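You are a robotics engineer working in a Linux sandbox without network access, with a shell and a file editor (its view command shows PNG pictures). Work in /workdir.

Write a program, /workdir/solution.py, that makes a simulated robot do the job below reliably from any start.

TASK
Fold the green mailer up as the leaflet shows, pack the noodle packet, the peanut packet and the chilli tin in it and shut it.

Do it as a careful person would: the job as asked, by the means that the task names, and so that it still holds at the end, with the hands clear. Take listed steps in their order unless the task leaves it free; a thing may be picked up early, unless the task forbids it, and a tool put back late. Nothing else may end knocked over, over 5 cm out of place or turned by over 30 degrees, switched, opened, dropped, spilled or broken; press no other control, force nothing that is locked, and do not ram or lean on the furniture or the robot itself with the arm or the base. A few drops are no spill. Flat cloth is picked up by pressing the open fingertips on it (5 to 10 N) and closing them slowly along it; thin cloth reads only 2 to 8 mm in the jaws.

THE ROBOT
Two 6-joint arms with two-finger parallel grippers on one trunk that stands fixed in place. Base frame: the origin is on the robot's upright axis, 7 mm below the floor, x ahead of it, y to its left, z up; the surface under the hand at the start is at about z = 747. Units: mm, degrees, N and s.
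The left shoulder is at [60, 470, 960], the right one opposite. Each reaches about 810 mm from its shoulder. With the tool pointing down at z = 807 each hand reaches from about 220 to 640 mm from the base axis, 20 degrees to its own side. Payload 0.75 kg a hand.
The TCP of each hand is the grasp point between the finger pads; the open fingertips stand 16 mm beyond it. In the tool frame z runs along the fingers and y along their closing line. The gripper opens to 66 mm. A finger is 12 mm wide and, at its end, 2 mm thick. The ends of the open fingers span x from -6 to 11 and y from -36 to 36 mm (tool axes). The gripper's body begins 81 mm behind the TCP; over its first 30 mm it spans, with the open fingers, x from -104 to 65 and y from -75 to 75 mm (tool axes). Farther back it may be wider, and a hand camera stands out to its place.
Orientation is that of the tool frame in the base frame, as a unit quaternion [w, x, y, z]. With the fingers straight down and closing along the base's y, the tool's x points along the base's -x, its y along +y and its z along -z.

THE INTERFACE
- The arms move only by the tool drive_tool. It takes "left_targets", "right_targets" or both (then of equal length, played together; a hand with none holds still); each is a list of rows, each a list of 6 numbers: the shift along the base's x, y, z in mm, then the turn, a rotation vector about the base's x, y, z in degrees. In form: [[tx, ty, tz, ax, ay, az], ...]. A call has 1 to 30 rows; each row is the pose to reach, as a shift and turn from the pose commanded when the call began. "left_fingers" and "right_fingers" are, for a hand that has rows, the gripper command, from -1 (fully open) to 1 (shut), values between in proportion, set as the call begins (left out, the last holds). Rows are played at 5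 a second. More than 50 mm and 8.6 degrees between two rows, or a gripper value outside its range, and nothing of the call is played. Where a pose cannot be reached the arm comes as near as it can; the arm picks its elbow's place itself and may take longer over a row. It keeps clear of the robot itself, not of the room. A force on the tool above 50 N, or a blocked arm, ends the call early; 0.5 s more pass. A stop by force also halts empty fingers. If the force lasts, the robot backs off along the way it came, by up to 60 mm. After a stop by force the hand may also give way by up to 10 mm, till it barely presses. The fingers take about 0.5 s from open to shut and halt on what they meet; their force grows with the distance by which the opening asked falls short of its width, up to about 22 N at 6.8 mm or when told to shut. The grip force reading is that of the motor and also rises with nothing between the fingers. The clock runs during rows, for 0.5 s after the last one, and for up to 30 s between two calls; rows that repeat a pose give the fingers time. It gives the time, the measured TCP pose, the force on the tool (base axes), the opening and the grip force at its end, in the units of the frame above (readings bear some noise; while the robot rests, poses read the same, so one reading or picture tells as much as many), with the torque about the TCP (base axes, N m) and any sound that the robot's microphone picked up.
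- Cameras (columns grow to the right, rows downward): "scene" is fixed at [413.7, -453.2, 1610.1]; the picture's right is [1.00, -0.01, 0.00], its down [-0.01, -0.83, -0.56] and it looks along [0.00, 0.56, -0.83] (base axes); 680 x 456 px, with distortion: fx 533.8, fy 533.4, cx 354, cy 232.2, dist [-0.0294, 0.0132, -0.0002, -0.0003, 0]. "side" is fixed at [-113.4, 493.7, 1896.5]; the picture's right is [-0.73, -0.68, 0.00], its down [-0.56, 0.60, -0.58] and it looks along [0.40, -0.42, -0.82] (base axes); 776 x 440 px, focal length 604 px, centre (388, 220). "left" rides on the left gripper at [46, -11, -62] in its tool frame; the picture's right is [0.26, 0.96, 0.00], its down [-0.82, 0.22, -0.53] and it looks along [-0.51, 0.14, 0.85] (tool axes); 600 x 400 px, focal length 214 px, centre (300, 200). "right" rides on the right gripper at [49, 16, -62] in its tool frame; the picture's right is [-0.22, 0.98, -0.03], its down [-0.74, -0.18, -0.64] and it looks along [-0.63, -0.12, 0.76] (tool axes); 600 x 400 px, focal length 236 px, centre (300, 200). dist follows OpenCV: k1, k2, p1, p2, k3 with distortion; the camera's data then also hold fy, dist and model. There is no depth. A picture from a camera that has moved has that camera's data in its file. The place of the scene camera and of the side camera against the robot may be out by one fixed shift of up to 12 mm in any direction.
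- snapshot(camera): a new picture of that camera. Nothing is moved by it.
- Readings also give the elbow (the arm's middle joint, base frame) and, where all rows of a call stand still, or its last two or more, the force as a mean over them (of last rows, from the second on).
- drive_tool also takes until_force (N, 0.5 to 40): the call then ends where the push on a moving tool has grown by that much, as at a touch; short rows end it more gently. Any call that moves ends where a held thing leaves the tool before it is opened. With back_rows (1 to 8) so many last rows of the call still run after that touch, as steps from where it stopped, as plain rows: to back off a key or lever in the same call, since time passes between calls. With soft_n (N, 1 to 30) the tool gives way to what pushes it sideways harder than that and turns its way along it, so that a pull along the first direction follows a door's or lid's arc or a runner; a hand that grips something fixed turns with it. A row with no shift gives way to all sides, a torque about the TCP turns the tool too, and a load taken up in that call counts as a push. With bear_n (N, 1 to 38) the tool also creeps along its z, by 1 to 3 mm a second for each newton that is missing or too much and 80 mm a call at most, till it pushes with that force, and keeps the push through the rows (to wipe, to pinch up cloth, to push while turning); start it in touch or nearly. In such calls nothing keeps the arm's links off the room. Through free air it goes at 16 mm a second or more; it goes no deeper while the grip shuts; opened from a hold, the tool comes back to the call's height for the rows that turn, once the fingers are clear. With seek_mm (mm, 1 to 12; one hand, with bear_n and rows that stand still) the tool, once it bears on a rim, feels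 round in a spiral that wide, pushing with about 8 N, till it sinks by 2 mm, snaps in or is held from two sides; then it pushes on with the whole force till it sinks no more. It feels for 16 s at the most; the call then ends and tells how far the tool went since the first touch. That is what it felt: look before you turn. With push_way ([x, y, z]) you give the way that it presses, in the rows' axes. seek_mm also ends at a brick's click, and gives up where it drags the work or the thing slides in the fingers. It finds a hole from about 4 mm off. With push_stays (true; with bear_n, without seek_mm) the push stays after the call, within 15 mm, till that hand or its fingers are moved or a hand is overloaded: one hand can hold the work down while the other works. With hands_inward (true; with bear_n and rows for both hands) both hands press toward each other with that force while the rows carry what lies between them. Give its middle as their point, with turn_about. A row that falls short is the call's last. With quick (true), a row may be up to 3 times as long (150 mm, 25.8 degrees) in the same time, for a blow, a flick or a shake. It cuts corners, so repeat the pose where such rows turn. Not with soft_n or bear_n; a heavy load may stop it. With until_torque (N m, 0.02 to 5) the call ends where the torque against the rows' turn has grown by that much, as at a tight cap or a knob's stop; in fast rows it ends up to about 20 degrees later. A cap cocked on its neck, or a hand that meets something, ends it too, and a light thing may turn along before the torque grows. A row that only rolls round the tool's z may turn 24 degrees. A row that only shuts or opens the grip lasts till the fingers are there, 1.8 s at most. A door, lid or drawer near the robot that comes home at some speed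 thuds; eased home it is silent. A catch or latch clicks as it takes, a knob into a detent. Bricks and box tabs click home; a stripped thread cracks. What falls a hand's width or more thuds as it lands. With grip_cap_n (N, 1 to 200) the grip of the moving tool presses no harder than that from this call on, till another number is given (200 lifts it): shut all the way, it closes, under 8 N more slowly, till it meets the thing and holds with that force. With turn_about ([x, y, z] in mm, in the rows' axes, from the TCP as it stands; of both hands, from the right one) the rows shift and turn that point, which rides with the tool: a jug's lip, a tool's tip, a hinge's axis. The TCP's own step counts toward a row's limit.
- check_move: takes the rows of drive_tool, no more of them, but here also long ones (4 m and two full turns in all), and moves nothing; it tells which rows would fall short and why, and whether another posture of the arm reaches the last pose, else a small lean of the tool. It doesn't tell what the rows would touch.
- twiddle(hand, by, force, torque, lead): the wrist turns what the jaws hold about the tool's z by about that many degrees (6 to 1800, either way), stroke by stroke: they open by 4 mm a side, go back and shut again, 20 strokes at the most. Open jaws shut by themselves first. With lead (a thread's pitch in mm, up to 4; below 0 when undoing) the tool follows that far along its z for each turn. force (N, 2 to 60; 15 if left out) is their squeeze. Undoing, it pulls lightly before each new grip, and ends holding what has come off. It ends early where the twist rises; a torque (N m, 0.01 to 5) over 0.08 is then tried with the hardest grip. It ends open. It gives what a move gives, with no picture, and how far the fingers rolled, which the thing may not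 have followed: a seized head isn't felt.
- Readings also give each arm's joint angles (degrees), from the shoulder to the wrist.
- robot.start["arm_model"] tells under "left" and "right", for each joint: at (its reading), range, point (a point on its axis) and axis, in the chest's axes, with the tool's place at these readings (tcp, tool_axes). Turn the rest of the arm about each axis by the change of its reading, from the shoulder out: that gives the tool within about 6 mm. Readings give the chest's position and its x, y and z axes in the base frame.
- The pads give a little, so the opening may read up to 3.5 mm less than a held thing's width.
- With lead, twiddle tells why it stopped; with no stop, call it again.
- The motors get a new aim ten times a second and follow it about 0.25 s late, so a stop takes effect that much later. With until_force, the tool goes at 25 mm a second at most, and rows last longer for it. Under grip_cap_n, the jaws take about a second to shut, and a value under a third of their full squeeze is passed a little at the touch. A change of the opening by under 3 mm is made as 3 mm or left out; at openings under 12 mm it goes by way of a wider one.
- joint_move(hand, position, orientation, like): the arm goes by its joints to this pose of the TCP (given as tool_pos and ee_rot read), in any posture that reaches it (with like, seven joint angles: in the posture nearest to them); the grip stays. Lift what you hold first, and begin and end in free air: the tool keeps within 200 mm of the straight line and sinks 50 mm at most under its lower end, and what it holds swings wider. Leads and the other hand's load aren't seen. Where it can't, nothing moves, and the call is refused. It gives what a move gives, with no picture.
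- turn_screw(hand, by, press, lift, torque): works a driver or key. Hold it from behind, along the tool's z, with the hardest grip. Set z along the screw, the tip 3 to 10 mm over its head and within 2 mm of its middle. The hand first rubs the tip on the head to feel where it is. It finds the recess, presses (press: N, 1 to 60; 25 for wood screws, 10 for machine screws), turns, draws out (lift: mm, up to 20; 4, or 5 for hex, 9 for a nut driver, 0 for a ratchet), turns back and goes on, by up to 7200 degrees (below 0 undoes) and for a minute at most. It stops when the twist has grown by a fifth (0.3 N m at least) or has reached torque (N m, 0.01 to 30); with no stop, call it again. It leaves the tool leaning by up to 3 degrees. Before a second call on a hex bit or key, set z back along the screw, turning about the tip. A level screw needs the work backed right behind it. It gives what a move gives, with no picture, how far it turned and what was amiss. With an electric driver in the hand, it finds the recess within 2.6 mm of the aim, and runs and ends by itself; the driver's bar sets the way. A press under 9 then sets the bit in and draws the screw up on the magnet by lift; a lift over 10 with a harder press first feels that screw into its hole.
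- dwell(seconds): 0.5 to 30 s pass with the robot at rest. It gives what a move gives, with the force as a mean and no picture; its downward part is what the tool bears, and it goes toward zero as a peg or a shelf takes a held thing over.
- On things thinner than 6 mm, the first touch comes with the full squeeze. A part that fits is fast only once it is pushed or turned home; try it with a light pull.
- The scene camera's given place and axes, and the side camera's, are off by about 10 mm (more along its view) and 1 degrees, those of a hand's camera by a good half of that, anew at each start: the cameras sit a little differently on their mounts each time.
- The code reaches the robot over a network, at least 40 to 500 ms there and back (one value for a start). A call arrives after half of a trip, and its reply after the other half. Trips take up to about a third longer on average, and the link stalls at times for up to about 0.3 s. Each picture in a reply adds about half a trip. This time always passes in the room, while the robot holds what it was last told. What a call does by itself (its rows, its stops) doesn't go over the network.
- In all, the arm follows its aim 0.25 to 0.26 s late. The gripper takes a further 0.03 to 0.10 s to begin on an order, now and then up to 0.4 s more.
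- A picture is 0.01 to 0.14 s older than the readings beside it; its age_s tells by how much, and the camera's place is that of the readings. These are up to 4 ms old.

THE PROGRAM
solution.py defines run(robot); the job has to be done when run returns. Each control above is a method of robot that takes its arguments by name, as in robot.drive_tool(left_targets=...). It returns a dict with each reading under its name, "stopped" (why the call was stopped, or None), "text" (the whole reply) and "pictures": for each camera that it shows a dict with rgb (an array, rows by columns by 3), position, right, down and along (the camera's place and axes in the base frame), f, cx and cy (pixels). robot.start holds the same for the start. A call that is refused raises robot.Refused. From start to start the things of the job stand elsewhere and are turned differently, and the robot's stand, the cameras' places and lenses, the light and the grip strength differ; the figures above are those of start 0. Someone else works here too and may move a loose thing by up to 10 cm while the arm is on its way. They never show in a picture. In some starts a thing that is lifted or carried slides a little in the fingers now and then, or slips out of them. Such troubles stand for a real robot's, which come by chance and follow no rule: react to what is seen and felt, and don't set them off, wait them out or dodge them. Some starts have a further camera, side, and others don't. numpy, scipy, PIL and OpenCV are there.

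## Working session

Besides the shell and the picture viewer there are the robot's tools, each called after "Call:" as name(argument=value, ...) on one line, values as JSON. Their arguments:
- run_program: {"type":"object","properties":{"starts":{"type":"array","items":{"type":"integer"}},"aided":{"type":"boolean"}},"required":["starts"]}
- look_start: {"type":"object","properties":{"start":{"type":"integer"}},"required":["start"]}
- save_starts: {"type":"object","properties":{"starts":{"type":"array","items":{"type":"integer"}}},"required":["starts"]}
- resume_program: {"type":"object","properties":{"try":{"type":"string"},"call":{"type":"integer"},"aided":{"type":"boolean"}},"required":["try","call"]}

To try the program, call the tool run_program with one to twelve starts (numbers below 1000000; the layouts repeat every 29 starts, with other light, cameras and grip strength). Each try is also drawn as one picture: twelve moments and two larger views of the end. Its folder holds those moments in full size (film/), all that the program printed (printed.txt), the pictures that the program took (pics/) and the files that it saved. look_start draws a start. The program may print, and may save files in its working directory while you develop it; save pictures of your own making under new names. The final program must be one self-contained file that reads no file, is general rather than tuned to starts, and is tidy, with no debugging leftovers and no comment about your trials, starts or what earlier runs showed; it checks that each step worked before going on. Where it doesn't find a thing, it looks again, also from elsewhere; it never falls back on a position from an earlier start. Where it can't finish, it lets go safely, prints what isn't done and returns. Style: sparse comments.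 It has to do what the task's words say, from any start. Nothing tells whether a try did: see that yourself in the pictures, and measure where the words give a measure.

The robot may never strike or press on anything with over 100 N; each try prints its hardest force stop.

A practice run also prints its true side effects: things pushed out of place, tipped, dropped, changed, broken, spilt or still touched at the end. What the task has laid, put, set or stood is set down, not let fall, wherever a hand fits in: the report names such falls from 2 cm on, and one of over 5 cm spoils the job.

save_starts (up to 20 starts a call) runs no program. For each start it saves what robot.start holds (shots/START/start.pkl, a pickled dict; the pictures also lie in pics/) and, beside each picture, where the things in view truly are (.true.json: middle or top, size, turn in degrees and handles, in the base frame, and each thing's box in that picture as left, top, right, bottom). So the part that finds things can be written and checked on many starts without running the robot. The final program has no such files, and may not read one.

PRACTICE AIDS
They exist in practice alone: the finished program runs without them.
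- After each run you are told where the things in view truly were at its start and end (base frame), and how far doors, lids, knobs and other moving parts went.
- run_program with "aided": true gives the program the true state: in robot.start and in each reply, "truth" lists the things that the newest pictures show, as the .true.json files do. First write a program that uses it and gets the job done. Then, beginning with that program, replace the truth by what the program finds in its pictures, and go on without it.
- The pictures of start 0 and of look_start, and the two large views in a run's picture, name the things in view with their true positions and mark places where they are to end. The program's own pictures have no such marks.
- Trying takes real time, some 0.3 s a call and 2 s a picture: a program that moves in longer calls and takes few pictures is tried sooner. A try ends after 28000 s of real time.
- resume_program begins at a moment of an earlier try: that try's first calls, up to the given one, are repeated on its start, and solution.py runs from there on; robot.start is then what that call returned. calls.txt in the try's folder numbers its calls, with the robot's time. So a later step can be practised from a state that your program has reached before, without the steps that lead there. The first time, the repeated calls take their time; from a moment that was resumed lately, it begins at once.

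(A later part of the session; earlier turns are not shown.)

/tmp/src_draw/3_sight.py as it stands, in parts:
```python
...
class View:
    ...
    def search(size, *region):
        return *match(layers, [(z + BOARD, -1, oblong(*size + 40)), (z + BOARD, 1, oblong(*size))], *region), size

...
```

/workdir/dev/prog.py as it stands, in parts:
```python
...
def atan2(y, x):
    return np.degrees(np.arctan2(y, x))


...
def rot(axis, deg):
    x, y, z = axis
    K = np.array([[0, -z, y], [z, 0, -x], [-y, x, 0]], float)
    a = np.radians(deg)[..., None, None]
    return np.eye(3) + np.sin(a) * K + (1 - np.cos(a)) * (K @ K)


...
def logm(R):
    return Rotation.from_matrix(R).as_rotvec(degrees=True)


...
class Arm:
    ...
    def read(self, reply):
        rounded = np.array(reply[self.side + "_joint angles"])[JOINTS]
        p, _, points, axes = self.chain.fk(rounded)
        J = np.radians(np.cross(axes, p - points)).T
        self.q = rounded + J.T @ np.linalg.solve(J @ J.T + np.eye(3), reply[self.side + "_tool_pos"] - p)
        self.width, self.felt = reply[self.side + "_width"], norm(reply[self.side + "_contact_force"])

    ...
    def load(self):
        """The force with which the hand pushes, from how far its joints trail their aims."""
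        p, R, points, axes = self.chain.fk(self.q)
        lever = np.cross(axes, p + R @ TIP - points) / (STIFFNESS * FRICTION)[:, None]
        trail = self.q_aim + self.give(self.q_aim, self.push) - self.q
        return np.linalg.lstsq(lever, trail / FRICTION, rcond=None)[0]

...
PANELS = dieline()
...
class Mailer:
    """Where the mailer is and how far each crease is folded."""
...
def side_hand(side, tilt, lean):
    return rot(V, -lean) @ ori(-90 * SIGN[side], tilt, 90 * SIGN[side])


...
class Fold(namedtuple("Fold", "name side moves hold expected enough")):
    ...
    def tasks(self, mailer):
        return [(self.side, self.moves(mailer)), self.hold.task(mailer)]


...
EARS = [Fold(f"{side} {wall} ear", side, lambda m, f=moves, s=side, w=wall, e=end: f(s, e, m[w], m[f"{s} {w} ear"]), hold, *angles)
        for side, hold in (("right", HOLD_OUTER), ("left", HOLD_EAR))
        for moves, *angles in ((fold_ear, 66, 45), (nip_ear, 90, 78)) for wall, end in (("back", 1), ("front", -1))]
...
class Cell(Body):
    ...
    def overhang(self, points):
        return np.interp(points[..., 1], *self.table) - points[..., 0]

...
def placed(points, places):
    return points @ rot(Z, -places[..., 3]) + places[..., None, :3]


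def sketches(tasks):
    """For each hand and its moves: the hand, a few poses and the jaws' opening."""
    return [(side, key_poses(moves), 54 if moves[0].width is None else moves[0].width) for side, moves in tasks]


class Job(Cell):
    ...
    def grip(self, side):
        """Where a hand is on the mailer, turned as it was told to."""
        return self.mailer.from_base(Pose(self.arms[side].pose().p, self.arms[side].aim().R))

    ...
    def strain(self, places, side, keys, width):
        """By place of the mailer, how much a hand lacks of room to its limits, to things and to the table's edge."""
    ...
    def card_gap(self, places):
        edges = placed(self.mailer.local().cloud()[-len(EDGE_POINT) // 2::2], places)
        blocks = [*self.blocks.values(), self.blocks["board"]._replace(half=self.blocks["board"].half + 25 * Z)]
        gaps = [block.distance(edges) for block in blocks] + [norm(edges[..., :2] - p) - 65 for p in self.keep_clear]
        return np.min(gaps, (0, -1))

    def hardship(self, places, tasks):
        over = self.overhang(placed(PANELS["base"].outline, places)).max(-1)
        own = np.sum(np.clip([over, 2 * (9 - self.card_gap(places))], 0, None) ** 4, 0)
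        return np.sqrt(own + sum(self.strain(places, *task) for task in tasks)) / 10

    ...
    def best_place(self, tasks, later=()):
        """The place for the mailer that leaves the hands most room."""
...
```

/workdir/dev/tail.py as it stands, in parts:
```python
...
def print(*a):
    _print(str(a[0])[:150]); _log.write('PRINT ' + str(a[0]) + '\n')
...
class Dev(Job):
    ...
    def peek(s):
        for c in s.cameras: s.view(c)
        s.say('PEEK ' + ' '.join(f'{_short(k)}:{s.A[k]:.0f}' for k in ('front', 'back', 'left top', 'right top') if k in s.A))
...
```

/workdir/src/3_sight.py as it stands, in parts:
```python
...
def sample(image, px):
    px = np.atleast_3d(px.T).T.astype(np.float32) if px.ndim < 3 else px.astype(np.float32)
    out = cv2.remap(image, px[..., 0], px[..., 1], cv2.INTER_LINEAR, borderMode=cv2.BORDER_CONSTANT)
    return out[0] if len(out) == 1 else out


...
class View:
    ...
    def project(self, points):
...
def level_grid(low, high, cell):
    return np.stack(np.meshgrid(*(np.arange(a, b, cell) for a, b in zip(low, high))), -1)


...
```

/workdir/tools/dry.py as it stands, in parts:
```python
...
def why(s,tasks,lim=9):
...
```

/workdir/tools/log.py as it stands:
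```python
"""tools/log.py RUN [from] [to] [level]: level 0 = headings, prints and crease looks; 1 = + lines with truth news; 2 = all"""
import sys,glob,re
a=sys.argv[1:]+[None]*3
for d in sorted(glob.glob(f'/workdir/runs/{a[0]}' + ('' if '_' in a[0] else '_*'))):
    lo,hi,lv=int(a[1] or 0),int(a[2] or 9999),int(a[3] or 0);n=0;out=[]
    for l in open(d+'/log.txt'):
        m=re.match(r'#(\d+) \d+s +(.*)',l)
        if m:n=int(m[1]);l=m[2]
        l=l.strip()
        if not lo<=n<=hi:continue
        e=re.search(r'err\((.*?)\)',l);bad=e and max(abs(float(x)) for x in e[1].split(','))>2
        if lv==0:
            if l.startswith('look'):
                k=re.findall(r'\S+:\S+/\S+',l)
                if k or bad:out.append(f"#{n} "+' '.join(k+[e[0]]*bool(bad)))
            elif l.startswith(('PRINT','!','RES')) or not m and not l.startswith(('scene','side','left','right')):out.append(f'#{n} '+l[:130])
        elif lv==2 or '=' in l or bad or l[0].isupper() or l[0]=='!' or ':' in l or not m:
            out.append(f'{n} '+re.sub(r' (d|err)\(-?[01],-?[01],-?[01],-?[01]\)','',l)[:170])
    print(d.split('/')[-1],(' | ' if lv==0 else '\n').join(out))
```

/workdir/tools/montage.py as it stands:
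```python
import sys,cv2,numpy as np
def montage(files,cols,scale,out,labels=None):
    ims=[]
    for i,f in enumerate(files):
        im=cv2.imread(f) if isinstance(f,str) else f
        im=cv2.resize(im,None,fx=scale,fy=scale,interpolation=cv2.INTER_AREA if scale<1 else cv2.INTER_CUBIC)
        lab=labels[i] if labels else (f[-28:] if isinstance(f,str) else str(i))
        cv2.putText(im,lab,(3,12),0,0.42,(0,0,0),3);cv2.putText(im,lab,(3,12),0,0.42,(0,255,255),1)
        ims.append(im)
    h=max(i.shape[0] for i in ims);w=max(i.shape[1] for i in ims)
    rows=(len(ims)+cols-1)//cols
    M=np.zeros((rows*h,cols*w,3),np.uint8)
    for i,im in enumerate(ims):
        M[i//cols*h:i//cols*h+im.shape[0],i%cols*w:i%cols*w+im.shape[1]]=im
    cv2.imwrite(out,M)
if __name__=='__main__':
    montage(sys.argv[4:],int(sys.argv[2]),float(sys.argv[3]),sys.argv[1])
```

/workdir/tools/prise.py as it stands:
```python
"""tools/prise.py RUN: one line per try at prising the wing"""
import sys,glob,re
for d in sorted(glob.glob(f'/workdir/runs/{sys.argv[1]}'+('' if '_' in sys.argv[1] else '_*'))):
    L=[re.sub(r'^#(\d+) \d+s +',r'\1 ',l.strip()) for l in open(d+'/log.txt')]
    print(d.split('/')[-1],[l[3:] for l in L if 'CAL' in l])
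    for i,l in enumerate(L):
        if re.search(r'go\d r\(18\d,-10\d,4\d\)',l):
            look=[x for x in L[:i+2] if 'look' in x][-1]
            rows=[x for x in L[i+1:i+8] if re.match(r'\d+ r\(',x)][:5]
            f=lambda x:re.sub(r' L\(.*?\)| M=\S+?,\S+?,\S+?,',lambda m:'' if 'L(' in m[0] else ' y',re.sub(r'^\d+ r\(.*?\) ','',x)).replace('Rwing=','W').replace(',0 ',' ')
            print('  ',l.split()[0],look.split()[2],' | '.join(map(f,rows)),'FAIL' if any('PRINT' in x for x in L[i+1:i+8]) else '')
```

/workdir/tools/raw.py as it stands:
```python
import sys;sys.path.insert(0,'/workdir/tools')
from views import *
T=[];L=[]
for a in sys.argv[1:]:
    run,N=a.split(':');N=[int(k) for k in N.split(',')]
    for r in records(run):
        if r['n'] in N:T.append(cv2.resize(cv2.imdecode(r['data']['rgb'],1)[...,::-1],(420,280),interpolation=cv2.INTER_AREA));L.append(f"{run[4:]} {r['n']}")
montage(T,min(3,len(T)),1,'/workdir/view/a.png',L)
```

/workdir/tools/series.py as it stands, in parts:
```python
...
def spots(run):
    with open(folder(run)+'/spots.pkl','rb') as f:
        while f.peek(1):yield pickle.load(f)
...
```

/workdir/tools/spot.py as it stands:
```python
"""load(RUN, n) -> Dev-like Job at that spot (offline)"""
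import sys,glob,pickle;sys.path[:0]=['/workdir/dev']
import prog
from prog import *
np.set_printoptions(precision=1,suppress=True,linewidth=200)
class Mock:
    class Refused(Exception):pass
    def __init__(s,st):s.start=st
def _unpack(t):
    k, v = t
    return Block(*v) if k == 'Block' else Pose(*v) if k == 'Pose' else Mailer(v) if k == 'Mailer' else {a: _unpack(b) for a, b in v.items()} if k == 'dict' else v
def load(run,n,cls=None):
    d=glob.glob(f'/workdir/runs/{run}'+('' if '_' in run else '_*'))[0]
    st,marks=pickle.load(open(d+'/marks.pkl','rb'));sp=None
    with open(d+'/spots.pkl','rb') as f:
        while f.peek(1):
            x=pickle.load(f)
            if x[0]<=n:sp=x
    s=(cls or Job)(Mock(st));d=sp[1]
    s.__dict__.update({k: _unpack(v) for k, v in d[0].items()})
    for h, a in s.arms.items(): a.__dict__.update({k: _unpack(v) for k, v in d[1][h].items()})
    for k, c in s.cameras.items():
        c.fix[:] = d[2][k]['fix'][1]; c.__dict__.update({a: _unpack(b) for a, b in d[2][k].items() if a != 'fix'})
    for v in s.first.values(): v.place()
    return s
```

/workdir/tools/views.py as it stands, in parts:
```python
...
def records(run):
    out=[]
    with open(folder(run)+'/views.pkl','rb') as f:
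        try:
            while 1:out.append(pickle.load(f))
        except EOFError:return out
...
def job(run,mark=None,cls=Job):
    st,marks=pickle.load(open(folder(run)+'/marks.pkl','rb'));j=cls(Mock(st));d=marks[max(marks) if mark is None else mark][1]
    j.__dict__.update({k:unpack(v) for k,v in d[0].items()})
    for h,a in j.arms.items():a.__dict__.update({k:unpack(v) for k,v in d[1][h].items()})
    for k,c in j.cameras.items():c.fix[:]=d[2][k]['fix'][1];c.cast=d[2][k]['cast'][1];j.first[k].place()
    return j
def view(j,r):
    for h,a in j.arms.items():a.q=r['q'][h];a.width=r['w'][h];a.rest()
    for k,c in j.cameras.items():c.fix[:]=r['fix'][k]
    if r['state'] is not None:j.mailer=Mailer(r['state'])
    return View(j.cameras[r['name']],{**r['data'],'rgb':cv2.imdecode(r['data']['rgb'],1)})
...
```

```bash
cd /workdir && cat > tools/walls.py <<'E'
"""true/estimated walls after each stage"""
import sys,glob,re,pickle;sys.path[:0]=['/workdir/tools','/workdir/dev']
from prog import *
for d in sorted(glob.glob(f'/workdir/runs/{sys.argv[1]}'+('' if '_' in sys.argv[1] else '_*'))):
    S={}
    with open(d+'/spots.pkl','rb') as f:
        while f.peek(1):
            n,k=pickle.load(f);S[n]=(Mailer(k[0]['mailer'][1]),{a:b[1] for a,b in k[0]['A'][1].items()})
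    L=open(d+'/log.txt').read();o=[]
    for name,pat in (('ears',r'STEP 3'),('Lears',r'CREASE left back ear'),('lock',r'STEP 4'),('roll',r'look[^\n]*Louter:')):
        m=re.search(r'#(\d+) \d+s '+pat,L)
        if m:
            e,t=S[int(m[1])];o.append(f"{name} f{t.get('front',0):.0f}({e['front']-t.get('front',0):+.0f}) b{t.get('back',0):.0f}({e['back']-t.get('back',0):+.0f})")
    if o:print(d.split('/')[-1][4:],' | '.join(o),'lid %.0f'%t.get('lid',0),'side' if 'side' in L[:3000].split('STEP 1')[0] else '','fails',L.count('locking the left side:'))
E
python3 tools/walls.py 154; python3 tools/walls.py 142; cat tools/looks.py | head -30
```

```text
start16 ears f88(+6) b81(+0) | Lears f84(+1) b83(+0) lid 0 side fails 0
start18 ears f81(+0) b68(+0) | Lears f79(+2) b74(+0) | lock f79(+1) b79(+1) | roll f79(+2) b82(-0) lid 1 side fails 4
start21 ears f85(+0) b79(-2) | Lears f82(+1) b77(-3) | lock f83(+1) b89(-3) | roll f83(+4) b89(-3) lid -5 side fails 0
start22 ears f84(-4) b79(+1) | Lears f83(+0) b79(+0) | lock f86(+0) b89(-1) | roll f82(+3) b89(-0) lid -1 side fails 0
start23 ears f87(+2) b83(+0) | Lears f84(+1) b80(-0) | lock f84(+1) b89(+0) | roll f83(+1) b89(-1) lid -1 side fails 0
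start24 ears f88(-1) b80(-1) | Lears f85(+2) b78(-1) | lock f86(+1) b89(-0) | roll f85(+6) b89(-1) lid -1 side fails 2
start25 ears f88(+1) b80(-4) | Lears f85(+2) b80(-4) | lock f87(+1) b90(-4) | roll f85(+5) b92(-4) lid -7 side fails 4
start28 ears f84(+0) b78(-1) | Lears f82(+1) b77(-1) | lock f70(+2) b87(-2) | roll f74(+2) b92(-2) lid -4 side fails 4
start4 ears f88(+3) b81(+1) | Lears f85(+1) b80(-0) | lock f85(+0) b89(-0) | roll f85(+2) b89(-0) lid -0 side fails 0
start5 ears f86(+0) b80(-0) | Lears f83(+2) b78(-0) | lock f83(+1) b89(-0) | roll f81(+1) b86(-0) lid -1 side fails 0
start6 ears f84(+2) b80(-2) | Lears f81(+1) b78(-3) | lock f88(+0) b90(-2) | roll f84(+1) b90(-3) lid -6 side fails 0
start14 ears f83(-0) b82(-3) | Lears f81(+2) b80(-4) | lock f82(+1) b90(-4) | roll f82(+3) b90(-5) lid -7 side fails 0
start16 ears f83(+8) b78(+0) | Lears f80(+0) b80(-1) lid -0 side fails 0
start17 ears f84(-3) b77(-4) | Lears f81(+3) b78(-4) | lock f82(+1) b88(-5) | roll f81(+4) b88(-5) lid -8 side fails 0
start18 ears f80(+0) b76(+1) | Lears f78(+3) b76(-0) | lock f78(+3) b86(-0) | roll f77(+1) b85(-1) lid -0 side fails 4
start19 ears f80(+0) b77(-1) | Lears f77(+1) b77(-2) | lock f78(+2) b88(-2) | roll f78(+0) b88(-3) lid -3 side fails 0
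start21 ears f82(+0) b78(-3) | Lears f80(+3) b77(-3) | lock f80(+1) b88(-3) | roll f78(+2) b88(-4) lid -6 side fails 4
start22 ears f82(-8) b76(-3) lid -5 side fails 0
start23 ears f82(+1) b77(+0) | Lears f80(+1) b81(-0) | lock f80(+0) b84(-1) | roll f80(+0) b84(-1) lid 0 side fails 4
start5 ears f82(+1) b78(+1) | Lears f80(+1) b78(-0) | lock f80(+1) b86(+0) | roll f78(+1) b86(-0) lid -0 side fails 4
start6 ears f82(+3) b78(-3) | Lears f80(+2) b80(-3) | lock f82(+3) b89(-3) | roll f82(+2) b89(-3) lid -6 side fails 0
start9 ears f81(+3) b78(-4) | Lears f78(+3) b80(-4) | lock f80(+1) b89(-4) | roll f80(+3) b89(-5) lid -7 side fails 0
"""offline look benchmark: looks(RUN) yields (n, job, views-dict, truth)"""
import os;os.environ['OMP_NUM_THREADS']=os.environ['OPENBLAS_NUM_THREADS']='1'
import sys;sys.path.insert(0,'/workdir/tools')
from spot import *
cv2.setNumThreads(1)
class Off(Job):
    def snapshot(s,name):
        if name not in s.pics:raise Stuck('needs '+name)
        d=dict(s.pics[name]['data']);d['rgb']=cv2.imdecode(d['rgb'],1);return d
def groups(run):
    d=glob.glob(f'/workdir/runs/{run}'+('' if '_' in run else '_*'))[0];G=[]
    with open(d+'/views.pkl','rb') as f:
        while f.peek(1):
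            v=pickle.load(f)
            if G and v['n']==G[-1][-1]['n']+1 and v['name'] not in [x['name'] for x in G[-1]]:G[-1].append(v)
            else:G.append([v])
    return [g for g in G if g[0]['name']=='scene' and g[0]['state'] is not None and g[-1]['M'] is not None]
def setup(j,g):
    v=g[-1];j.pics={x['name']:x for x in g}
    for h,a in j.arms.items():a.q=v['q'][h];a.width=v['w'][h]
    for k,c in j.cameras.items():c.fix[:]=v['fix'][k]
    j.mailer=Mailer(g[0]['state']);t=Mailer(g[0]['state']);t.state[[0,1,3]]=(v['M'][:4]+j.bias)[[0,1,3]]
    for k,a in v['A'].items():t[k]=a
    return t
```

```bash
cd /workdir && python3 tools/log.py 154_start28 134 200 1 | cut -c1-130; python3 tools/log.py 154_start28 285 382 1 | cut -c1-130 | grep -v "look.*)$"; echo; python3 tools/log.py 154_start16 272 325 1 | cut -c1-130
```

```text
154_start28 134 look (390,-203,746,-3) back:77/79
134 STEP 2 raising the front wall
134 CREASE front
134 PLACE (454,-188,746,19)
140 r(78,-70,101) e(-1,0,-1) L(0,0,0) w2 Rwing=7
146 PLACE (455,-197,746,12)
148 r(77,-71,101) e(0,0,0) L(-1,0,-2) w2 M=448,-201,747,12,0 lid=-1
157 r(81,-161,144) e(0,-2,-0) L(2,1,-1) w28 Rwing=17
164 r(-90,29,6) e(-1,-1,-1) L(7,2,-3) w58 front=3
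166 r(-90,29,3) e(-1,-1,-1) L(3,0,-5) w58 front=0
168 PRINT folding the front: the right hand was held off its way
174 look (454,-199,746,13) front:1/0
177 r(-90,28,4) e(-2,-2,-4) L(5,1,0) w57 M=450,-202,747,12,0
180 r(-71,30,51) e(7,0,4) L(-1,-1,-3) w42 front=6
181 PRINT folding the front: the right hand was held off its way
187 look (455,-199,746,13) front:6/6
193 r(-77,30,48) e(1,0,1) L(2,-1,3) w38 M=451,-202,749,13,1 front=50
194 r(-52,29,59) e(1,-1,2) L(4,0,-1) w23 M=451,-202,747,13,0 front=84
195 r(0,30,31) e(1,0,3) L(5,0,-12) w34 Rfe=-33 front=151 Lfe=-39
196 r(-53,30,98) e(0,0,-0) L(2,1,-2) w34 Rfe=-14 front=84 Lfe=-18
200 look (456,-199,746,13) front:84/84
200 STEP 3 folding the ears in
200 CREASE right back ear
200 PLACE (435,-195,746,11)
200 ! refused
154_start28 287 l(21,125,33) e(1,1,-1) L(-3,4,4) w40 Lbe=-1
289 PLACE (470,-162,746,40)
293 r(6,-91,5) e(1,0,-0) L(-9,2,-11) w3 M=473,-162,747,34,0 Rfe=95
299 r(5,-92,5) e(-4,-1,-5) L(-8,2,-10) w3 Rbe=93
311 r(8,-89,6) e(-3,-3,-5) L(-6,2,-11) w5 M=474,-160,747,34,0 front=78 Rbe=95
317 r(7,-88,4) e(-5,-1,-8) L(-8,2,-9) w5 M=472,-161,747,36,0 front=72
323 r(6,-86,5) e(-4,-1,-5) L(-12,3,-9) w5 M=469,-161,747,36,0 front=68
331 l(21,73,20) e(-3,0,2) L(0,-5,-1) w0 Lfe=-13 Lbe=123
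332 l(36,163,28) e(0,-1,-1) L(0,-9,-3) w0 Lbe=68
336 look (474,-158,746,37) Lbe:76/68 front:70/67
336 CREASE left front ear
338 l(-103,111,14) e(-13,-2,5) L(-1,-17,-2) w0 Lfe=-11
340 l(-27,73,23) e(0,0,1) L(0,0,-0) w0 Lfe=122
341 l(-39,164,29) e(0,-1,-1) L(1,10,6) w0 Lfe=68
345 look (474,-158,746,37) Lfe:69/68 front:70/67
345 CREASE left back ear
347 l(50,74,47) e(-3,0,2) L(1,-7,-3) w40 Lbe=123
348 l(58,73,47) e(4,-1,2) L(-1,1,-0) w5 Lbe=172
349 l(54,148,45) e(1,-2,-1) L(0,8,3) w48 Lbe=94
354 look (474,-158,746,37) Lbe:98/94
354 CREASE left front ear
354 PLACE (484,-166,746,30)
356 r(6,-79,4) e(-3,2,-5) L(-8,0,-10) w4 M=471,-167,747,35,0 Rbe=98 back=87
362 r(5,-82,5) e(-1,-1,-3) L(-11,1,-9) w4 M=472,-169,747,34,0 Rfe=101 front=70
368 r(5,-85,6) e(-1,0,-2) L(-11,1,-10) w4 M=479,-168,747,29,0
372 look (484,-165,746,30) front:72/70
374 l(-64,74,47) e(0,0,2) L(0,-3,-1) w40 Lfe=126
375 l(-70,74,45) e(-15,0,0) L(2,4,1) w9 Lfe=172
376 l(-53,150,45) e(-1,0,-1) L(0,-1,-3) w48 Lfe=94
380 look (485,-165,746,29) Lfe:88/94
380 STEP 4 locking the left side
381 r(6,-84,8) e(1,1,2) L(-10,0,6) w4 M=481,-167,748,29,1
382 r(-27,-103,84) e(1,2,1) L(1,-1,-1) w28 Rfe=95 Rbe=93 back=80

154_start16 273 go4 r(-234,-31,289) e(0,0,0) L(-1,-2,3) w48 front=84
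276 look (390,-211,741,6) Rfe:92/94
276 CREASE left back ear
279 r(9,-90,11) e(0,0,2) L(12,3,1) w36 back=81
280 r(11,-88,10) e(2,2,5) L(-5,-2,-7) w2 Rwing=106
281 r(11,-88,11) e(0,-1,1) L(7,3,-19) w2 Rbe=93
286 look (390,-212,741,6) front:87/84
286 PLACE (322,-246,741,12)
290 r(12,-90,10) e(0,-1,-0) L(7,2,-31) w2 M=339,-235,742,3,0 Rbe=83 Rfe=79 Rwing=104
294 look (335,-236,741,3) d(13,10,0,-9) front:87/84
296 r(11,-97,10) e(0,0,-0) L(-2,0,-22) w2 M=326,-246,742,11,0
301 look (323,-248,741,11) front:86/84
310 r(10,-88,9) e(1,2,4) L(7,0,-17) w2 M=328,-247,742,12,0 Rbe=93 Rfe=93 lid=2
311 r(10,-89,10) e(0,0,1) L(3,1,-27) w2 Rwing=106
316 look (325,-248,741,12) front:86/84
318 l(99,126,12) e(19,4,3) L(1,-14,-2) w0 M=326,-249,742,14,0 Rfe=97 Rwing=109 Lbe=-39
320 l(107,100,9) e(83,27,-9) L(-11,-5,1) w0 M=320,-255,745,18,2 back=77 Rbe=88 Rfe=94 Lbe=-86
320 PRINT folding the left back ear: the left hand was held off its way
321 l(99,131,47) e(4,1,-2) L(-2,5,2) w66 M=321,-252,745,17,2 Router=2 Lbe=-108
325 go3 l(14,127,277) e(-1,0,1) L(0,1,-1) w66 lid=7
```

```bash
cd /workdir && python3 tools/log.py 154_start16 316 318 2; grep -o "^#[0-9]* \|Lbe=[-0-9]*" runs/154_start16/log.txt | grep -B1 Lbe | tr '\n' ' ' | cut -c1-200; echo; python3 tools/log.py 154_start28 278 330 2 | cut -c1-120; python3 tools/raw.py 154_start28:324,325,326 154_start16:312,313,322
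```

```text
154_start16 316 look (325,-248,741,12) front:86/84
317 go1 l(94,165,21) e(-1,0,2) L(0,0,0) w40
318 l(99,126,12) e(19,4,3) L(1,-14,-2) w0 M=326,-249,742,14,0 Rfe=97 Rwing=109 Lbe=-39
#187  Lbe=-51 #188  Lbe=-24 -- #318  Lbe=-39 #320  Lbe=-86 #321  Lbe=-108 -- #338  Lbe=-121 -- #340  Lbe=-131 -- #349  Lbe=-136 -- #371  Lbe=-95 #372  Lbe=-111 #373  Lbe=-122 -- #383  Lbe=-109 -- #390

154_start28 278 look (420,-193,746,6) Rfe:97/94
278 CREASE left back ear
281 go3 r(8,-90,84) e(-1,0,-1) L(1,0,2) w48
282 r(8,-90,16) e(-1,0,1) L(11,3,-3) w36
283 r(9,-88,8) e(0,2,3) L(5,1,-3) w2 Rfe=92 back=85
284 r(8,-90,5) e(-1,-1,-4) L(-1,0,-12) w2 Rbe=91 back=89 Lbe=-6
285 r(8,-90,4) e(0,0,-0) L(-9,-3,-24) w2 F32
286 l(21,114,6) e(0,-1,1) L(-3,7,-0) w40
287 l(21,125,33) e(1,1,-1) L(-3,4,4) w40 Lbe=-1
289 look (422,-193,746,7)
289 PLACE (470,-162,746,40)
291 go2 l(-5,638,214) e(1,-1,1) L(0,0,-2) w40
293 r(6,-91,5) e(1,0,-0) L(-9,2,-11) w3 M=473,-162,747,34,0 Rfe=95
294 r(7,-92,5) e(0,0,0) L(-10,2,-16) w3 F32
297 look (478,-159,746,35) d(8,3,0,-5)
299 r(5,-92,5) e(-4,-1,-5) L(-8,2,-10) w3 Rbe=93
300 r(6,-92,5) e(0,0,-0) L(-2,0,-20) w3 F38
303 look (478,-160,746,34) d(8,2,0,-5)
305 r(7,-91,5) e(-4,-1,-7) L(-7,2,-9) w4
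306 r(7,-91,5) e(0,0,-0) L(-6,2,-19) w4 F35
309 look (478,-158,746,35) d(8,3,0,-5)
311 r(8,-89,6) e(-3,-3,-5) L(-6,2,-11) w5 M=474,-160,747,34,0 front=78 Rbe=95
312 r(8,-89,5) e(0,0,-1) L(-8,2,-18) w5 F31
315 look (478,-157,746,35) d(8,5,0,-5)
317 r(7,-88,4) e(-5,-1,-8) L(-8,2,-9) w5 M=472,-161,747,36,0 front=72
318 r(7,-88,4) e(0,0,-0) L(-1,0,-21) w5 F31
321 look (477,-158,746,36) d(7,4,0,-4)
323 r(6,-86,5) e(-4,-1,-5) L(-12,3,-9) w5 M=469,-161,747,36,0 front=68
324 r(6,-87,5) e(0,0,0) L(-1,0,-22) w5 F33
327 look (474,-158,746,37) d(4,4,0,-3)
329 go2 l(96,166,20) e(1,1,1) L(-2,15,5) w40
330 l(78,124,11) e(-2,2,2) L(2,-29,-12) w0
```

View /workdir/view/a.png

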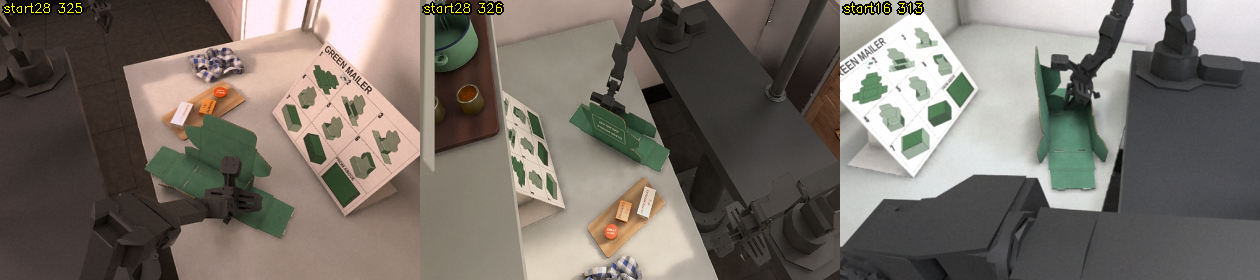

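```bash
cd /workdir && cat > /tmp/a.py <<'E'
import sys;sys.path.insert(0,'tools')
from spot import *
from dry import why
j=load('154_start28',289)
print(j.table[1][[20,24,26,28,30,32,34]].round(), j.blocks['board'].middle,j.blocks['board'].half,atan2(*j.blocks['board'].R[1::-1,0]))
f=EARS[4];T=f.tasks(j.mailer);S=sketches(T)
for p in ((422,-193,7),(470,-162,40),(400,-100,5),(420,-80,15),(400,-150,5),(380,-150,0),(410,-120,20)):
    pl=np.array([p[0],p[1],746,p[2]],float);j.mailer.state[:4]=pl
    print(p,round(j.hardship(pl,S),1),[round(j.strain(pl,*s)**.25,1) for s in S],round(j.card_gap(pl)),round(j.overhang(placed(PANELS['base'].outline,pl)).max()),why(j,T,14))
j=load('154_start28',289)
for k in range(3):print(j.best_place(S))
E
python3 /tmp/a.py; sed -n '/^def breed/,/^def fit/p' src/3_sight.py | head -30
```

```text
[319. 328. 334. 340. 346. 352. 358.] [566. 145. 745.] [146.  66.   8.] 17.000000000000004
(422, -193, 7) 25.2 [np.float64(15.9), np.float64(0.0)] 9 -19 0:j15 0:boar3 0:nood-0 card:boar6
(470, -162, 40) 0.7 [np.float64(2.6), np.float64(0.0)] 57 -33 0:j111
(400, -100, 5) 177.4 [np.float64(32.6), np.float64(0.0)] -10 9 0:boar-1 0:nood-18 card:boar-7
(420, -80, 15) 105.0 [np.float64(28.7), np.float64(0.0)] -4 4 0:boar-1 0:nood-14 card:boar-4
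(400, -150, 5) 78.8 [np.float64(28.0), np.float64(0.0)] 5 4 0:j113 0:boar-1 0:nood-13 card:boar3
(380, -150, 0) 60.8 [np.float64(23.2), np.float64(0.0)] 7 17 0:j111 0:boar-1 0:nood-8 card:boar5
(410, -120, 20) 94.9 [np.float64(30.3), np.float64(0.0)] 31 16 0:boar-1 0:nood-16
[ 429. -173.  746.   29.]
[ 432. -172.  746.   31.]
[ 430. -182.  746.   29.]
def breed(cost, x, spread, rng):
    """Lowers a cost, which takes many points at once, by scattering ever closer round the best ones."""
    best, costs = x[None], cost(x[None])
    for count, share in ((300, 1), (200, 0.4), (150, 0.16), (100, 0.06)):
        new = rng.choice(best, count) + rng.normal(size=(count, len(x))) * spread * share
        best, costs = np.vstack([best, new]), np.r_[costs, cost(new)]
        best, costs = best[np.argsort(costs)[:6]], np.sort(costs)[:6]
    return best[0]


class Camera:
    """A camera's corrections: the joint offsets of its arm, and the shift and turn on its mount."""

    def __init__(self, arm=None):
        self.arm = arm
        self.fix = np.zeros(12)
        self.cast = np.zeros(2)
        self.spread = np.array([2, 2, 2, 4, 2, 4, 6, 6, 6, 0.7, 0.7, 0.7] if arm else [1] * 6 + [10, 10, 20, 1, 1, 1])
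        self.jitter = np.repeat([0.5, 0.1] if arm else [0.3, 0.02], 3)
        if arm:
            arm.offset = self.fix[:6]


class View:
    """A picture, with a map that is 1 on green, -1 on other lit things and near 0 on the dark robot."""

    def __init__(self, camera, data):
        self.camera = camera
        self.q = camera.arm and camera.arm.q
        axes = np.transpose([data["right"], data["down"], data["along"]])
```

```bash
cd /workdir && cat > /tmp/a.py <<'E'
import sys;sys.path.insert(0,'tools')
from spot import *
for n in (289,293,299,305,311,323):
    j=load('154_start28',n);a=j.arms['right'];print(n,a.q.round(),logm(j.grip('right').R@side_hand('right',-2,28).T).round())
print(a.chain.low,a.chain.high)
E
python3 /tmp/a.py
```

```text
289 [ 34.  26. 124. 109. -14. -87.] [-0.  0. -1.]
293 [  28.   37.  102.  161.   -9. -173.] [-5. -2. -4.]
299 [  28.   37.  103.  157.   -8. -171.] [-8. -3. -1.]
305 [  28.   37.  104.  153.   -6. -171.] [-10.  -4.   3.]
311 [  28.   37.  105.  151.   -3. -173.] [-12.  -5.   7.]
323 [  27.   36.  108.  135.    3. -164.] [-14.  -8.  14.]
[-175. -104.    2. -175. -105. -175.] [175.  70. 178. 175. 126. 175.]
```

```bash
cd /workdir && grep -n "spot" runs/154_start23/log.txt | cut -d' ' -f1,3- | cut -c1-70 | head -24; sed -n '/^def find_good/,$p' src/3_sight.py; grep -n "Good" src/*.py
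```

```text
24:#52 spot chilli (584,62,751) 1.43 err(0,3,1,57)
25:#52 spot peanut (482,86,751) 0.60 err(0,1,-0,-1)
26:#52 spot noodle (374,102,751) 1.15 err(2,-1,-1,-1)
28:#54 spot chilli (584,62,751) 1.43 err(0,3,1,57)
29:#54 spot peanut (484,86,751) 0.75 err(2,1,-0,3)
30:#54 spot noodle (374,102,751) 1.20 err(2,-1,-1,-1)
32:#56 spot chilli (584,62,751) 1.36 err(0,3,1,57)
33:#56 spot peanut (602,100,751) 0.38 err(120,15,-0,79)
34:#56 spot noodle (374,104,751) 1.11 err(2,1,-1,-1)
36:#58 spot chilli (584,62,751) 1.42 err(0,3,1,57)
37:#58 spot peanut (484,86,751) 0.66 err(2,1,-0,-1)
38:#58 spot noodle (374,102,751) 1.18 err(2,-1,-1,-1)
40:#60 spot chilli (582,60,751) 1.30 err(-2,1,1,57)
41:#60 spot peanut (484,86,751) 1.04 err(2,1,-0,3)
42:#60 spot noodle (674,-132,742) 0.50 err(302,-235,-10,-76)
331:#460 spot chilli (584,62,751) 1.41 err(-3,2,2,57)
332:#460 spot peanut (486,86,751) 0.49 err(1,0,1,-1)
333:#460 spot noodle (806,-40,742) 0.54 err(431,-144,-9,-7)
336:#466 spot chilli (585,59,751) 1.30 err(-1,0,2,57)
349:#484 spot peanut (484,86,751) 0.43 err(-1,1,1,-1)
350:#484 spot noodle (374,102,751) 1.10 err(-1,-1,-0,-1)
352:#486 spot peanut (486,86,751) 0.73 err(1,1,1,-1)
353:#486 spot noodle (374,104,751) 1.20 err(-1,1,-0,-1)
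355:#488 spot peanut (484,86,751) 0.43 err(-1,0,1,-1)
def find_good(view, good, tops, cell):
    """Finds a good by its outline, colour and print among a grid of places for its top; also gives the score."""
    px = view.project(tops)
    edges, lit = contours(sample(np.log(view.rgb + 20), px)), sample(view.lit * (view.green < 0), px)
    edges *= cv2.erode(lit, np.ones((3, 3))) / (np.abs(edges) + 0.001)
    face = (good.tint(*sample(view.chroma, px).T).T.clip(-1, 1) + 1) * lit * (0.3 + 0.3 * np.abs(edges))
    best = (None, -np.inf)
    for yaw, outline in product(good.yaws, good.outline * np.reshape([0.94, 1, 1.06], (3, 1, 1))):
        shape = stamp([(1, outline)], yaw, cell)
        rim = contours(shape).conj()
        score = fftconvolve(edges, rim / np.abs(rim).sum(), "same").real * (0.5 + cv2.filter2D(face, -1, shape / shape.sum()))
        if score.max() > best[1]:
            top = tops.reshape(-1, 3)[score.argmax()]
            best = Block(top - THICK / 2 * Z, rot(Z, yaw), np.r_[outline.max(0) + cell / 2, THICK / 2]), score.max()
    return best
src/3_sight.py:293:Good = namedtuple("Good", "name outline yaws tint")
src/3_sight.py:294:PEANUTS = Good("peanut packet", oblong(66, 44), range(0, 180, 4), lambda r, b: np.minimum(b - 0.35, b + r) / 0.3)
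src/3_sight.py:295:TIN = Good("chilli tin", 24 * rot(Z, np.arange(0, 360, 10))[:, :2, 0], [0], lambda r, b: (-r - 0.35 * b - 0.25) / 0.1)
src/3_sight.py:296:NOODLES = Good("noodle packet", oblong(96, 42), range(0, 180, 3), lambda r, b: (0.2 - np.hypot(0.7 * r, b)) / 0.08)
```

```bash
cd /workdir && sed -n '/^class View/,/def place/p' src/3_sight.py; sed -n '/^def contours/,/^def find_good/p' src/3_sight.py; cat > /tmp/a.py <<'E'
import sys;sys.path.insert(0,'tools')
from views import *
import re
T=[];L=[]
for run in sorted(glob.glob('runs/154_*')+glob.glob('runs/142_*')+glob.glob('runs/140_*')):
    run=run[5:];j=job(run,1);txt=open(f'runs/{run}/log.txt').read();o=[]
    N={int(m[1]):float(m[2]) for m in re.finditer(r'#(\d+) \d+s spot peanut \S+ (\S+) err\(-?\d,-?\d,',txt)}
    for r in records(run):
        if r['n'] in N:
            v=view(j,r);t=r['things']['peanut'];g=t[:3]+j.bias[:3]+9*Z+np.insert(level_grid([-26,-16],[27,17],2),2,0,2).reshape(-1,3)@rot(Z,t[3]).T
            c=np.median(sample(v.chroma,v.project(g[None]))[0],0);o.append(f'{N[r["n"]]}({c[0]:.1f},{c[1]:.1f})')
            if run=='154_start23' and len(T)<6:
                x,y=v.project(g).mean(0).astype(int);im=cv2.copyMakeBorder(v.rgb[...,::-1].astype(np.uint8),*[80]*4,0);T.append(cv2.resize(im[y+10:y+150,x+10:x+150],(210,210)));L.append(str(r['n']))
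    print(run,*o[:5])
montage(T,6,1,'/workdir/view/a.png',L)
E
python3 /tmp/a.py
```

```text
class View:
    """A picture, with a map that is 1 on green, -1 on other lit things and near 0 on the dark robot."""

    def __init__(self, camera, data):
        self.camera = camera
        self.q = camera.arm and camera.arm.q
        axes = np.transpose([data["right"], data["down"], data["along"]])
        self.given = np.array(data["position"], float), Rotation.from_matrix(axes).as_matrix()
        self.f = np.array([data["f"], data.get("fy", data["f"])], float)
        self.centre = np.array([data["cx"], data["cy"]], float) - 0.5
        self.dist = data.get("dist")
        self.rgb = cv2.GaussianBlur(np.asarray(data["rgb"], np.float32), (0, 0), 0.7)
        self.size = np.array(self.rgb.shape[1::-1])
        self.light = self.rgb.max(2) / np.float32(max(140, np.percentile(self.rgb[::3, ::3].min(2), 90)))
        logs = np.log(self.rgb + 6)
        chroma = logs[..., [1]] - logs[..., [0, 2]]
        grey = (self.light > 0.65) & (self.rgb.max(2) < 250) & (np.abs(chroma - [-0.08, 0.08]).max(2) < 0.22)
        if grey.mean() > 0.03:
            camera.cast = np.median(chroma[grey][::7], 0)
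        self.chroma = (chroma - camera.cast).astype(np.float32)
        green = np.clip(np.minimum(self.chroma[..., 0], 3 * self.chroma[..., 1]) / 0.12 - 1.5, -1, 1)
        self.lit = np.clip((self.light - 0.42) / 0.15, 0, 1)
        self.green = np.where(green > 0, green, green * self.lit)
        self.place()

    def place(self):
def contours(image):
    """Edges as complex numbers, whose angle is twice that of their normal."""
    down, right = np.gradient(np.atleast_3d(cv2.GaussianBlur(image, (0, 0), 0.6)), axis=(0, 1))
    return np.sum((right + 1j * down) ** 2, 2)


def find_good(view, good, tops, cell):Traceback (most recent call last):
  File "/tmp/a.py", line 11, in <module>
    c=np.median(sample(v.chroma,v.project(g[None]))[0],0);o.append(f'{N[r["n"]]}({c[0]:.1f},{c[1]:.1f})')
                                                                                  ~^^^
IndexError: invalid index to scalar variable.
```

View /workdir/view/a.png

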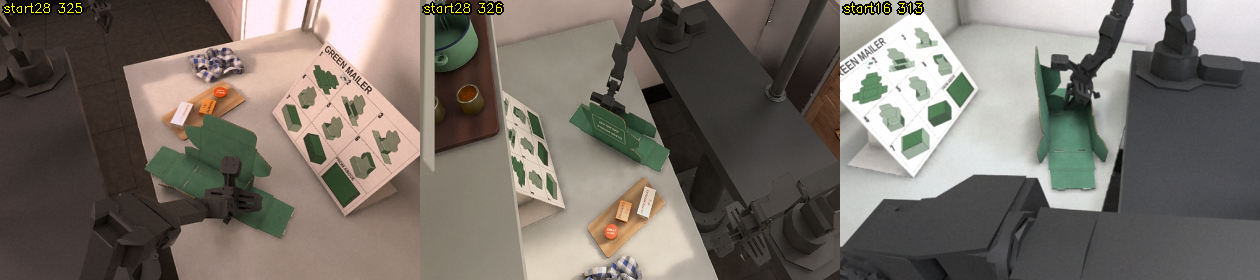

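```bash
cd /workdir && sed -i 's/sample(v.chroma,v.project(g\[None\]))\[0\]/sample(v.chroma,v.project(g[None])).reshape(-1,2)/; s/({c\[0\]:.1f},{c\[1\]:.1f})/({c[0]:.1f},{c[1]:.1f},L{np.median(sample(v.light,v.project(g[None]))):.2f})/; s/o\[:5\]/o[:3]/' /tmp/a.py && python3 /tmp/a.py | grep -v "^140"
```

```text
142_start14 1.13(-0.2,0.6,L1.34) 1.16(-0.2,0.6,L1.28) 1.0(-0.2,0.4,L1.37)
142_start16 1.12(-0.3,0.7,L1.16)
142_start17 1.15(-0.2,0.8,L1.25) 1.2(-0.3,0.9,L1.23) 1.25(-0.3,1.1,L1.19)
142_start18 1.33(-0.3,0.9,L1.28)
142_start19 1.2(-0.3,0.8,L1.18) 0.9(-0.2,0.4,L1.31) 1.24(-0.3,0.8,L1.28)
142_start21 1.13(-0.2,0.7,L1.36)
142_start22 1.06(-0.3,0.7,L1.14)
142_start23 0.59(-0.2,0.3,L1.26) 0.75(-0.3,0.4,L1.25) 0.66(-0.2,0.4,L1.26)
142_start4 1.05(-0.3,0.5,L1.32)
142_start5 1.04(-0.3,0.6,L1.11)
142_start6 1.16(-0.3,0.6,L1.25) 1.1(-0.3,0.5,L1.27) 1.17(-0.3,0.6,L1.15)
142_start9 1.05(-0.3,0.6,L1.39) 0.82(-0.3,0.4,L1.30) 1.13(-0.3,0.6,L1.30)
154_start16 1.12(-0.3,0.7,L1.16)
154_start18 1.31(-0.3,0.9,L1.28)
154_start20 1.18(-0.2,0.8,L1.16)
154_start21 1.11(-0.2,0.7,L1.36) 1.0(-0.2,0.4,L1.40) 0.91(-0.1,0.4,L1.46)
154_start22 1.05(-0.3,0.7,L1.14) 1.15(-0.3,0.7,L1.22) 1.01(-0.3,0.7,L1.19)
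154_start23 0.6(-0.2,0.3,L1.25) 0.75(-0.3,0.4,L1.25) 0.66(-0.2,0.4,L1.26)
154_start24 1.38(-0.3,0.8,L1.38) 0.83(-0.3,0.7,L1.06) 1.4(-0.3,1.1,L1.31)
154_start25 0.76(-0.1,0.4,L1.22) 0.86(-0.2,0.5,L1.19) 0.98(-0.2,0.6,L1.16)
154_start28 1.24(-0.3,0.7,L1.23)
154_start4 1.02(-0.3,0.5,L1.32) 1.23(-0.4,0.7,L1.28) 0.82(-0.2,0.4,L1.34)
154_start5 1.05(-0.3,0.6,L1.11) 0.53(-0.3,0.6,L0.98) 1.02(-0.3,0.5,L1.12)
154_start6 1.15(-0.3,0.6,L1.25) 0.96(-0.3,0.5,L1.26) 1.2(-0.3,0.6,L1.24)
```

View /workdir/view/a.png

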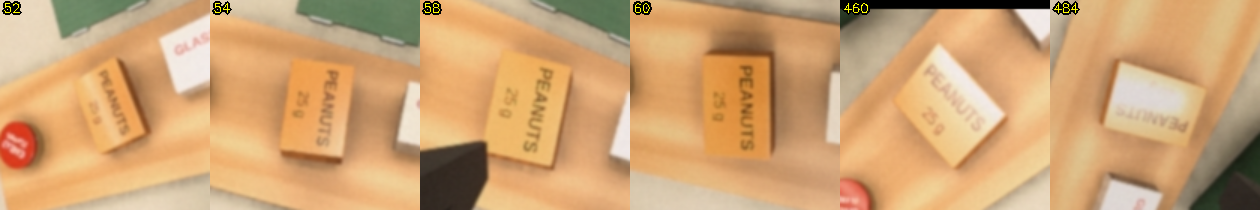

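```bash
cd /workdir && python3 - <<'E'
import re,glob,collections
F=collections.defaultdict(list);G=collections.defaultdict(list)
for f in glob.glob('runs/1[345]*/log.txt'):
    for m in re.finditer(r'#(\d+) \d+s spot (\w+) \S+ (\S+) err\((-?\d+),(-?\d+),',open(f).read()):
        (F if max(abs(int(m[4])),abs(int(m[5])))>12 else G)[m[2]].append((float(m[3]),f[5:-8],m[1],m[4],m[5]))
for k in G:
    print(k,len(G[k]),'true low',[x[0] for x in sorted(G[k])[:22]]);print('   false',sorted(F[k])[::-1][:6])
E
```

```text
chilli 145 true low [0.35, 0.4, 0.44, 0.45, 0.54, 0.57, 0.59, 0.78, 0.8, 0.97, 0.98, 1.0, 1.02, 1.04, 1.07, 1.1, 1.1, 1.1, 1.14, 1.15, 1.15, 1.15]
   false [(0.24, '135_start9', '60', '-22', '144'), (0.23, '135_start6', '57', '-115', '9'), (0.23, '135_start14', '59', '-5', '180'), (0.23, '131_start12', '361', '-166', '-15'), (0.18, '131_start12', '359', '-22', '-73'), (0.15, '135_start6', '55', '29', '-406')]
peanut 171 true low [0.43, 0.43, 0.46, 0.46, 0.49, 0.52, 0.52, 0.53, 0.53, 0.56, 0.58, 0.59, 0.6, 0.6, 0.65, 0.65, 0.66, 0.66, 0.69, 0.7, 0.72, 0.73]
   false [(0.56, '140_start10', '350', '95', '25'), (0.54, '154_start21', '503', '110', '24'), (0.54, '140_start0', '463', '138', '39'), (0.54, '135_start1', '66', '79', '-36'), (0.53, '154_start23', '492', '-3', '-19'), (0.5, '131_start12', '355', '98', '35')]
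noodle 180 true low [0.46, 0.54, 0.61, 0.63, 0.63, 0.64, 0.67, 0.71, 0.71, 0.71, 0.72, 0.72, 0.73, 0.75, 0.78, 0.78, 0.81, 0.83, 0.86, 0.88, 0.89, 0.9]
   false [(0.74, '140_start1', '342', '63', '-87'), (0.69, '135_start1', '445', '71', '-89'), (0.67, '140_start7', '50', '135', '57'), (0.67, '135_start1', '450', '58', '-103'), (0.66, '154_start25', '58', '387', '-171'), (0.66, '135_start1', '437', '63', '-89')]
```

```bash
cd /workdir && sed -e "s/r\\\\(18\\\\d,-10\\\\d,4\\\\d\\\\)/r\\\\(-[89]\\\\d,[23]\\\\d,4\\\\d\\\\)/; s/Rwing=/front=/; s/\[:5\]/[:6]/; s/i+8/i+9/g" tools/prise.py | sed -e "s/lambda m:'' if 'L(' in m\[0\] else ' y'/lambda m:'' if 'L(' in m[0] else m[0]/" > tools/prisef.py; python3 tools/prisef.py 154 | grep -v "^154_start20" | sed 's/ \[.*//; s/ w66//g'
```

```text
154_start16
   219 (389,-211,741,6) e(-1,-2,-1) w65 | e(-1,-2,-1) w58 W3 | e(-1,-2,-1) w65 W1 | e(-2,-2,-1) w57 | e(-2,-2,-1) w54 back=81 W38 | e(2,-1,1) w40 W76 
154_start18
   296 (382,-178,736,-5) e(0,-1,-1) | e(-3,-2,-2) w54 W3 | e(0,-1,-1) W1 | e(-1,-1,-1) w58 | e(-2,-2,-2) w53 M=383,-179,739,-5,1 W36 | e(2,-1,1) w39 W74 
154_start21
   238 (418,-195,731,9) e(-1,-1,0) | e(-2,-1,-3) w58 | e(-1,0,-0) | e(-2,-1,-1) w57 | e(5,-2,3) w31 W5 | e(7,-5,2) w22 FAIL
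   251 (419,-195,731,10) e(-1,0,-0) | e(-2,-1,-1) w54 M=424,-195,732,10,0 | e(-1,-1,0) | e(-2,-1,-1) w54 | e(1,-1,1) w35 W51 | e(1,-1,2) w23 W84 
154_start22
   208 (386,-202,731,5) e(-2,-1,-1) | e(-3,-2,-3) w54 | e(-1,-2,-1) w65 | e(-2,-2,-2) w58 | e(-3,-1,-2) w56 M=391,-199,734,5,1 W34 | e(-9,-2,1) w56 M=396,-198,732,6 W52 FAIL
154_start23
   154 (402,-201,735,9) e(-2,-2,-2) | e(-2,-1,-3) w57 W3 | e(-1,0,-1) | e(-1,-1,-2) w60 W0 | e(-1,-1,-1) w56 W39 | e(1,0,1) w45 W73 
154_start24
   184 (379,-169,742,-1) e(-1,-1,-1) | e(-2,-2,-3) w57 | e(-1,-2,-1) | e(-2,-2,-1) w58 | e(-4,-1,-2) w55 M=380,-162,747,-1,3 Louter=3 W34 | e(2,-1,2) w41 M=380,-162,743,-1 Louter=-0 W75 
154_start25
   197 (386,-113,740,1) e(-1,-2,2) | e(-2,-1,-1) w58 | e(-2,0,1) | e(-1,0,0) w57 | e(-5,1,-2) w55 M=385,-116,747,1,3 Louter=3 W32 | e(3,0,4) w43 M=385,-116,742,1 Louter=-0 W75 
154_start28
   162 (453,-199,746,13) e(0,-1,-0) | e(-1,-1,-1) w58 W3 | e(0,-1,-0) w65 | e(-1,-1,-1) w58 W0 | e(7,-3,4) w28 | e(7,-3,3) w21 FAIL
   175 (454,-199,746,13) e(-1,-2,-0) | e(-2,-2,-4) w57 M=450,-202,747,12,0 | e(0,-1,-1) | e(-1,-1,-1) w58 | e(7,0,4) w42 W6 | e(6,-3,3) w21 FAIL
   188 (455,-199,746,13) e(-1,-1,-0) | e(-1,-2,-2) w57 | e(-1,-1,-0) | e(-2,-1,-1) w54 | e(1,0,1) w38 M=451,-202,749,13,1 W50 | e(1,-1,2) w23 M=451,-202,747,13 W84 
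154_start4
   177 (378,-239,744,8) e(-1,-1,-1) | e(-3,-2,-1) w55 | e(-3,-2,-1) | e(0,0,0) w55 
   188 (379,-239,744,8) e(-2,0,-1) | e(-3,-1,-2) w52 | e(-2,-1,-1) | e(-2,-1,-1) w54 
154_start5
   153 (378,-232,749,4) e(-2,-2,-1) | e(-2,-2,-2) w56 W2 | e(-1,-1,-0) | e(-3,-2,-1) w54 | e(0,-1,0) w52 W42 | e(1,-2,-1) w34 W77 
154_start6
   136 (399,-130,742,1) e(-1,-1,-1) | e(-5,0,-3) w52 W2 | e(0,-1,-1) | e(-2,-1,-2) w57 | e(-3,1,-1) w55 M=396,-134,745,1,2 W37 | e(2,0,1) w44 M=396,-134,742,1 W75 
```

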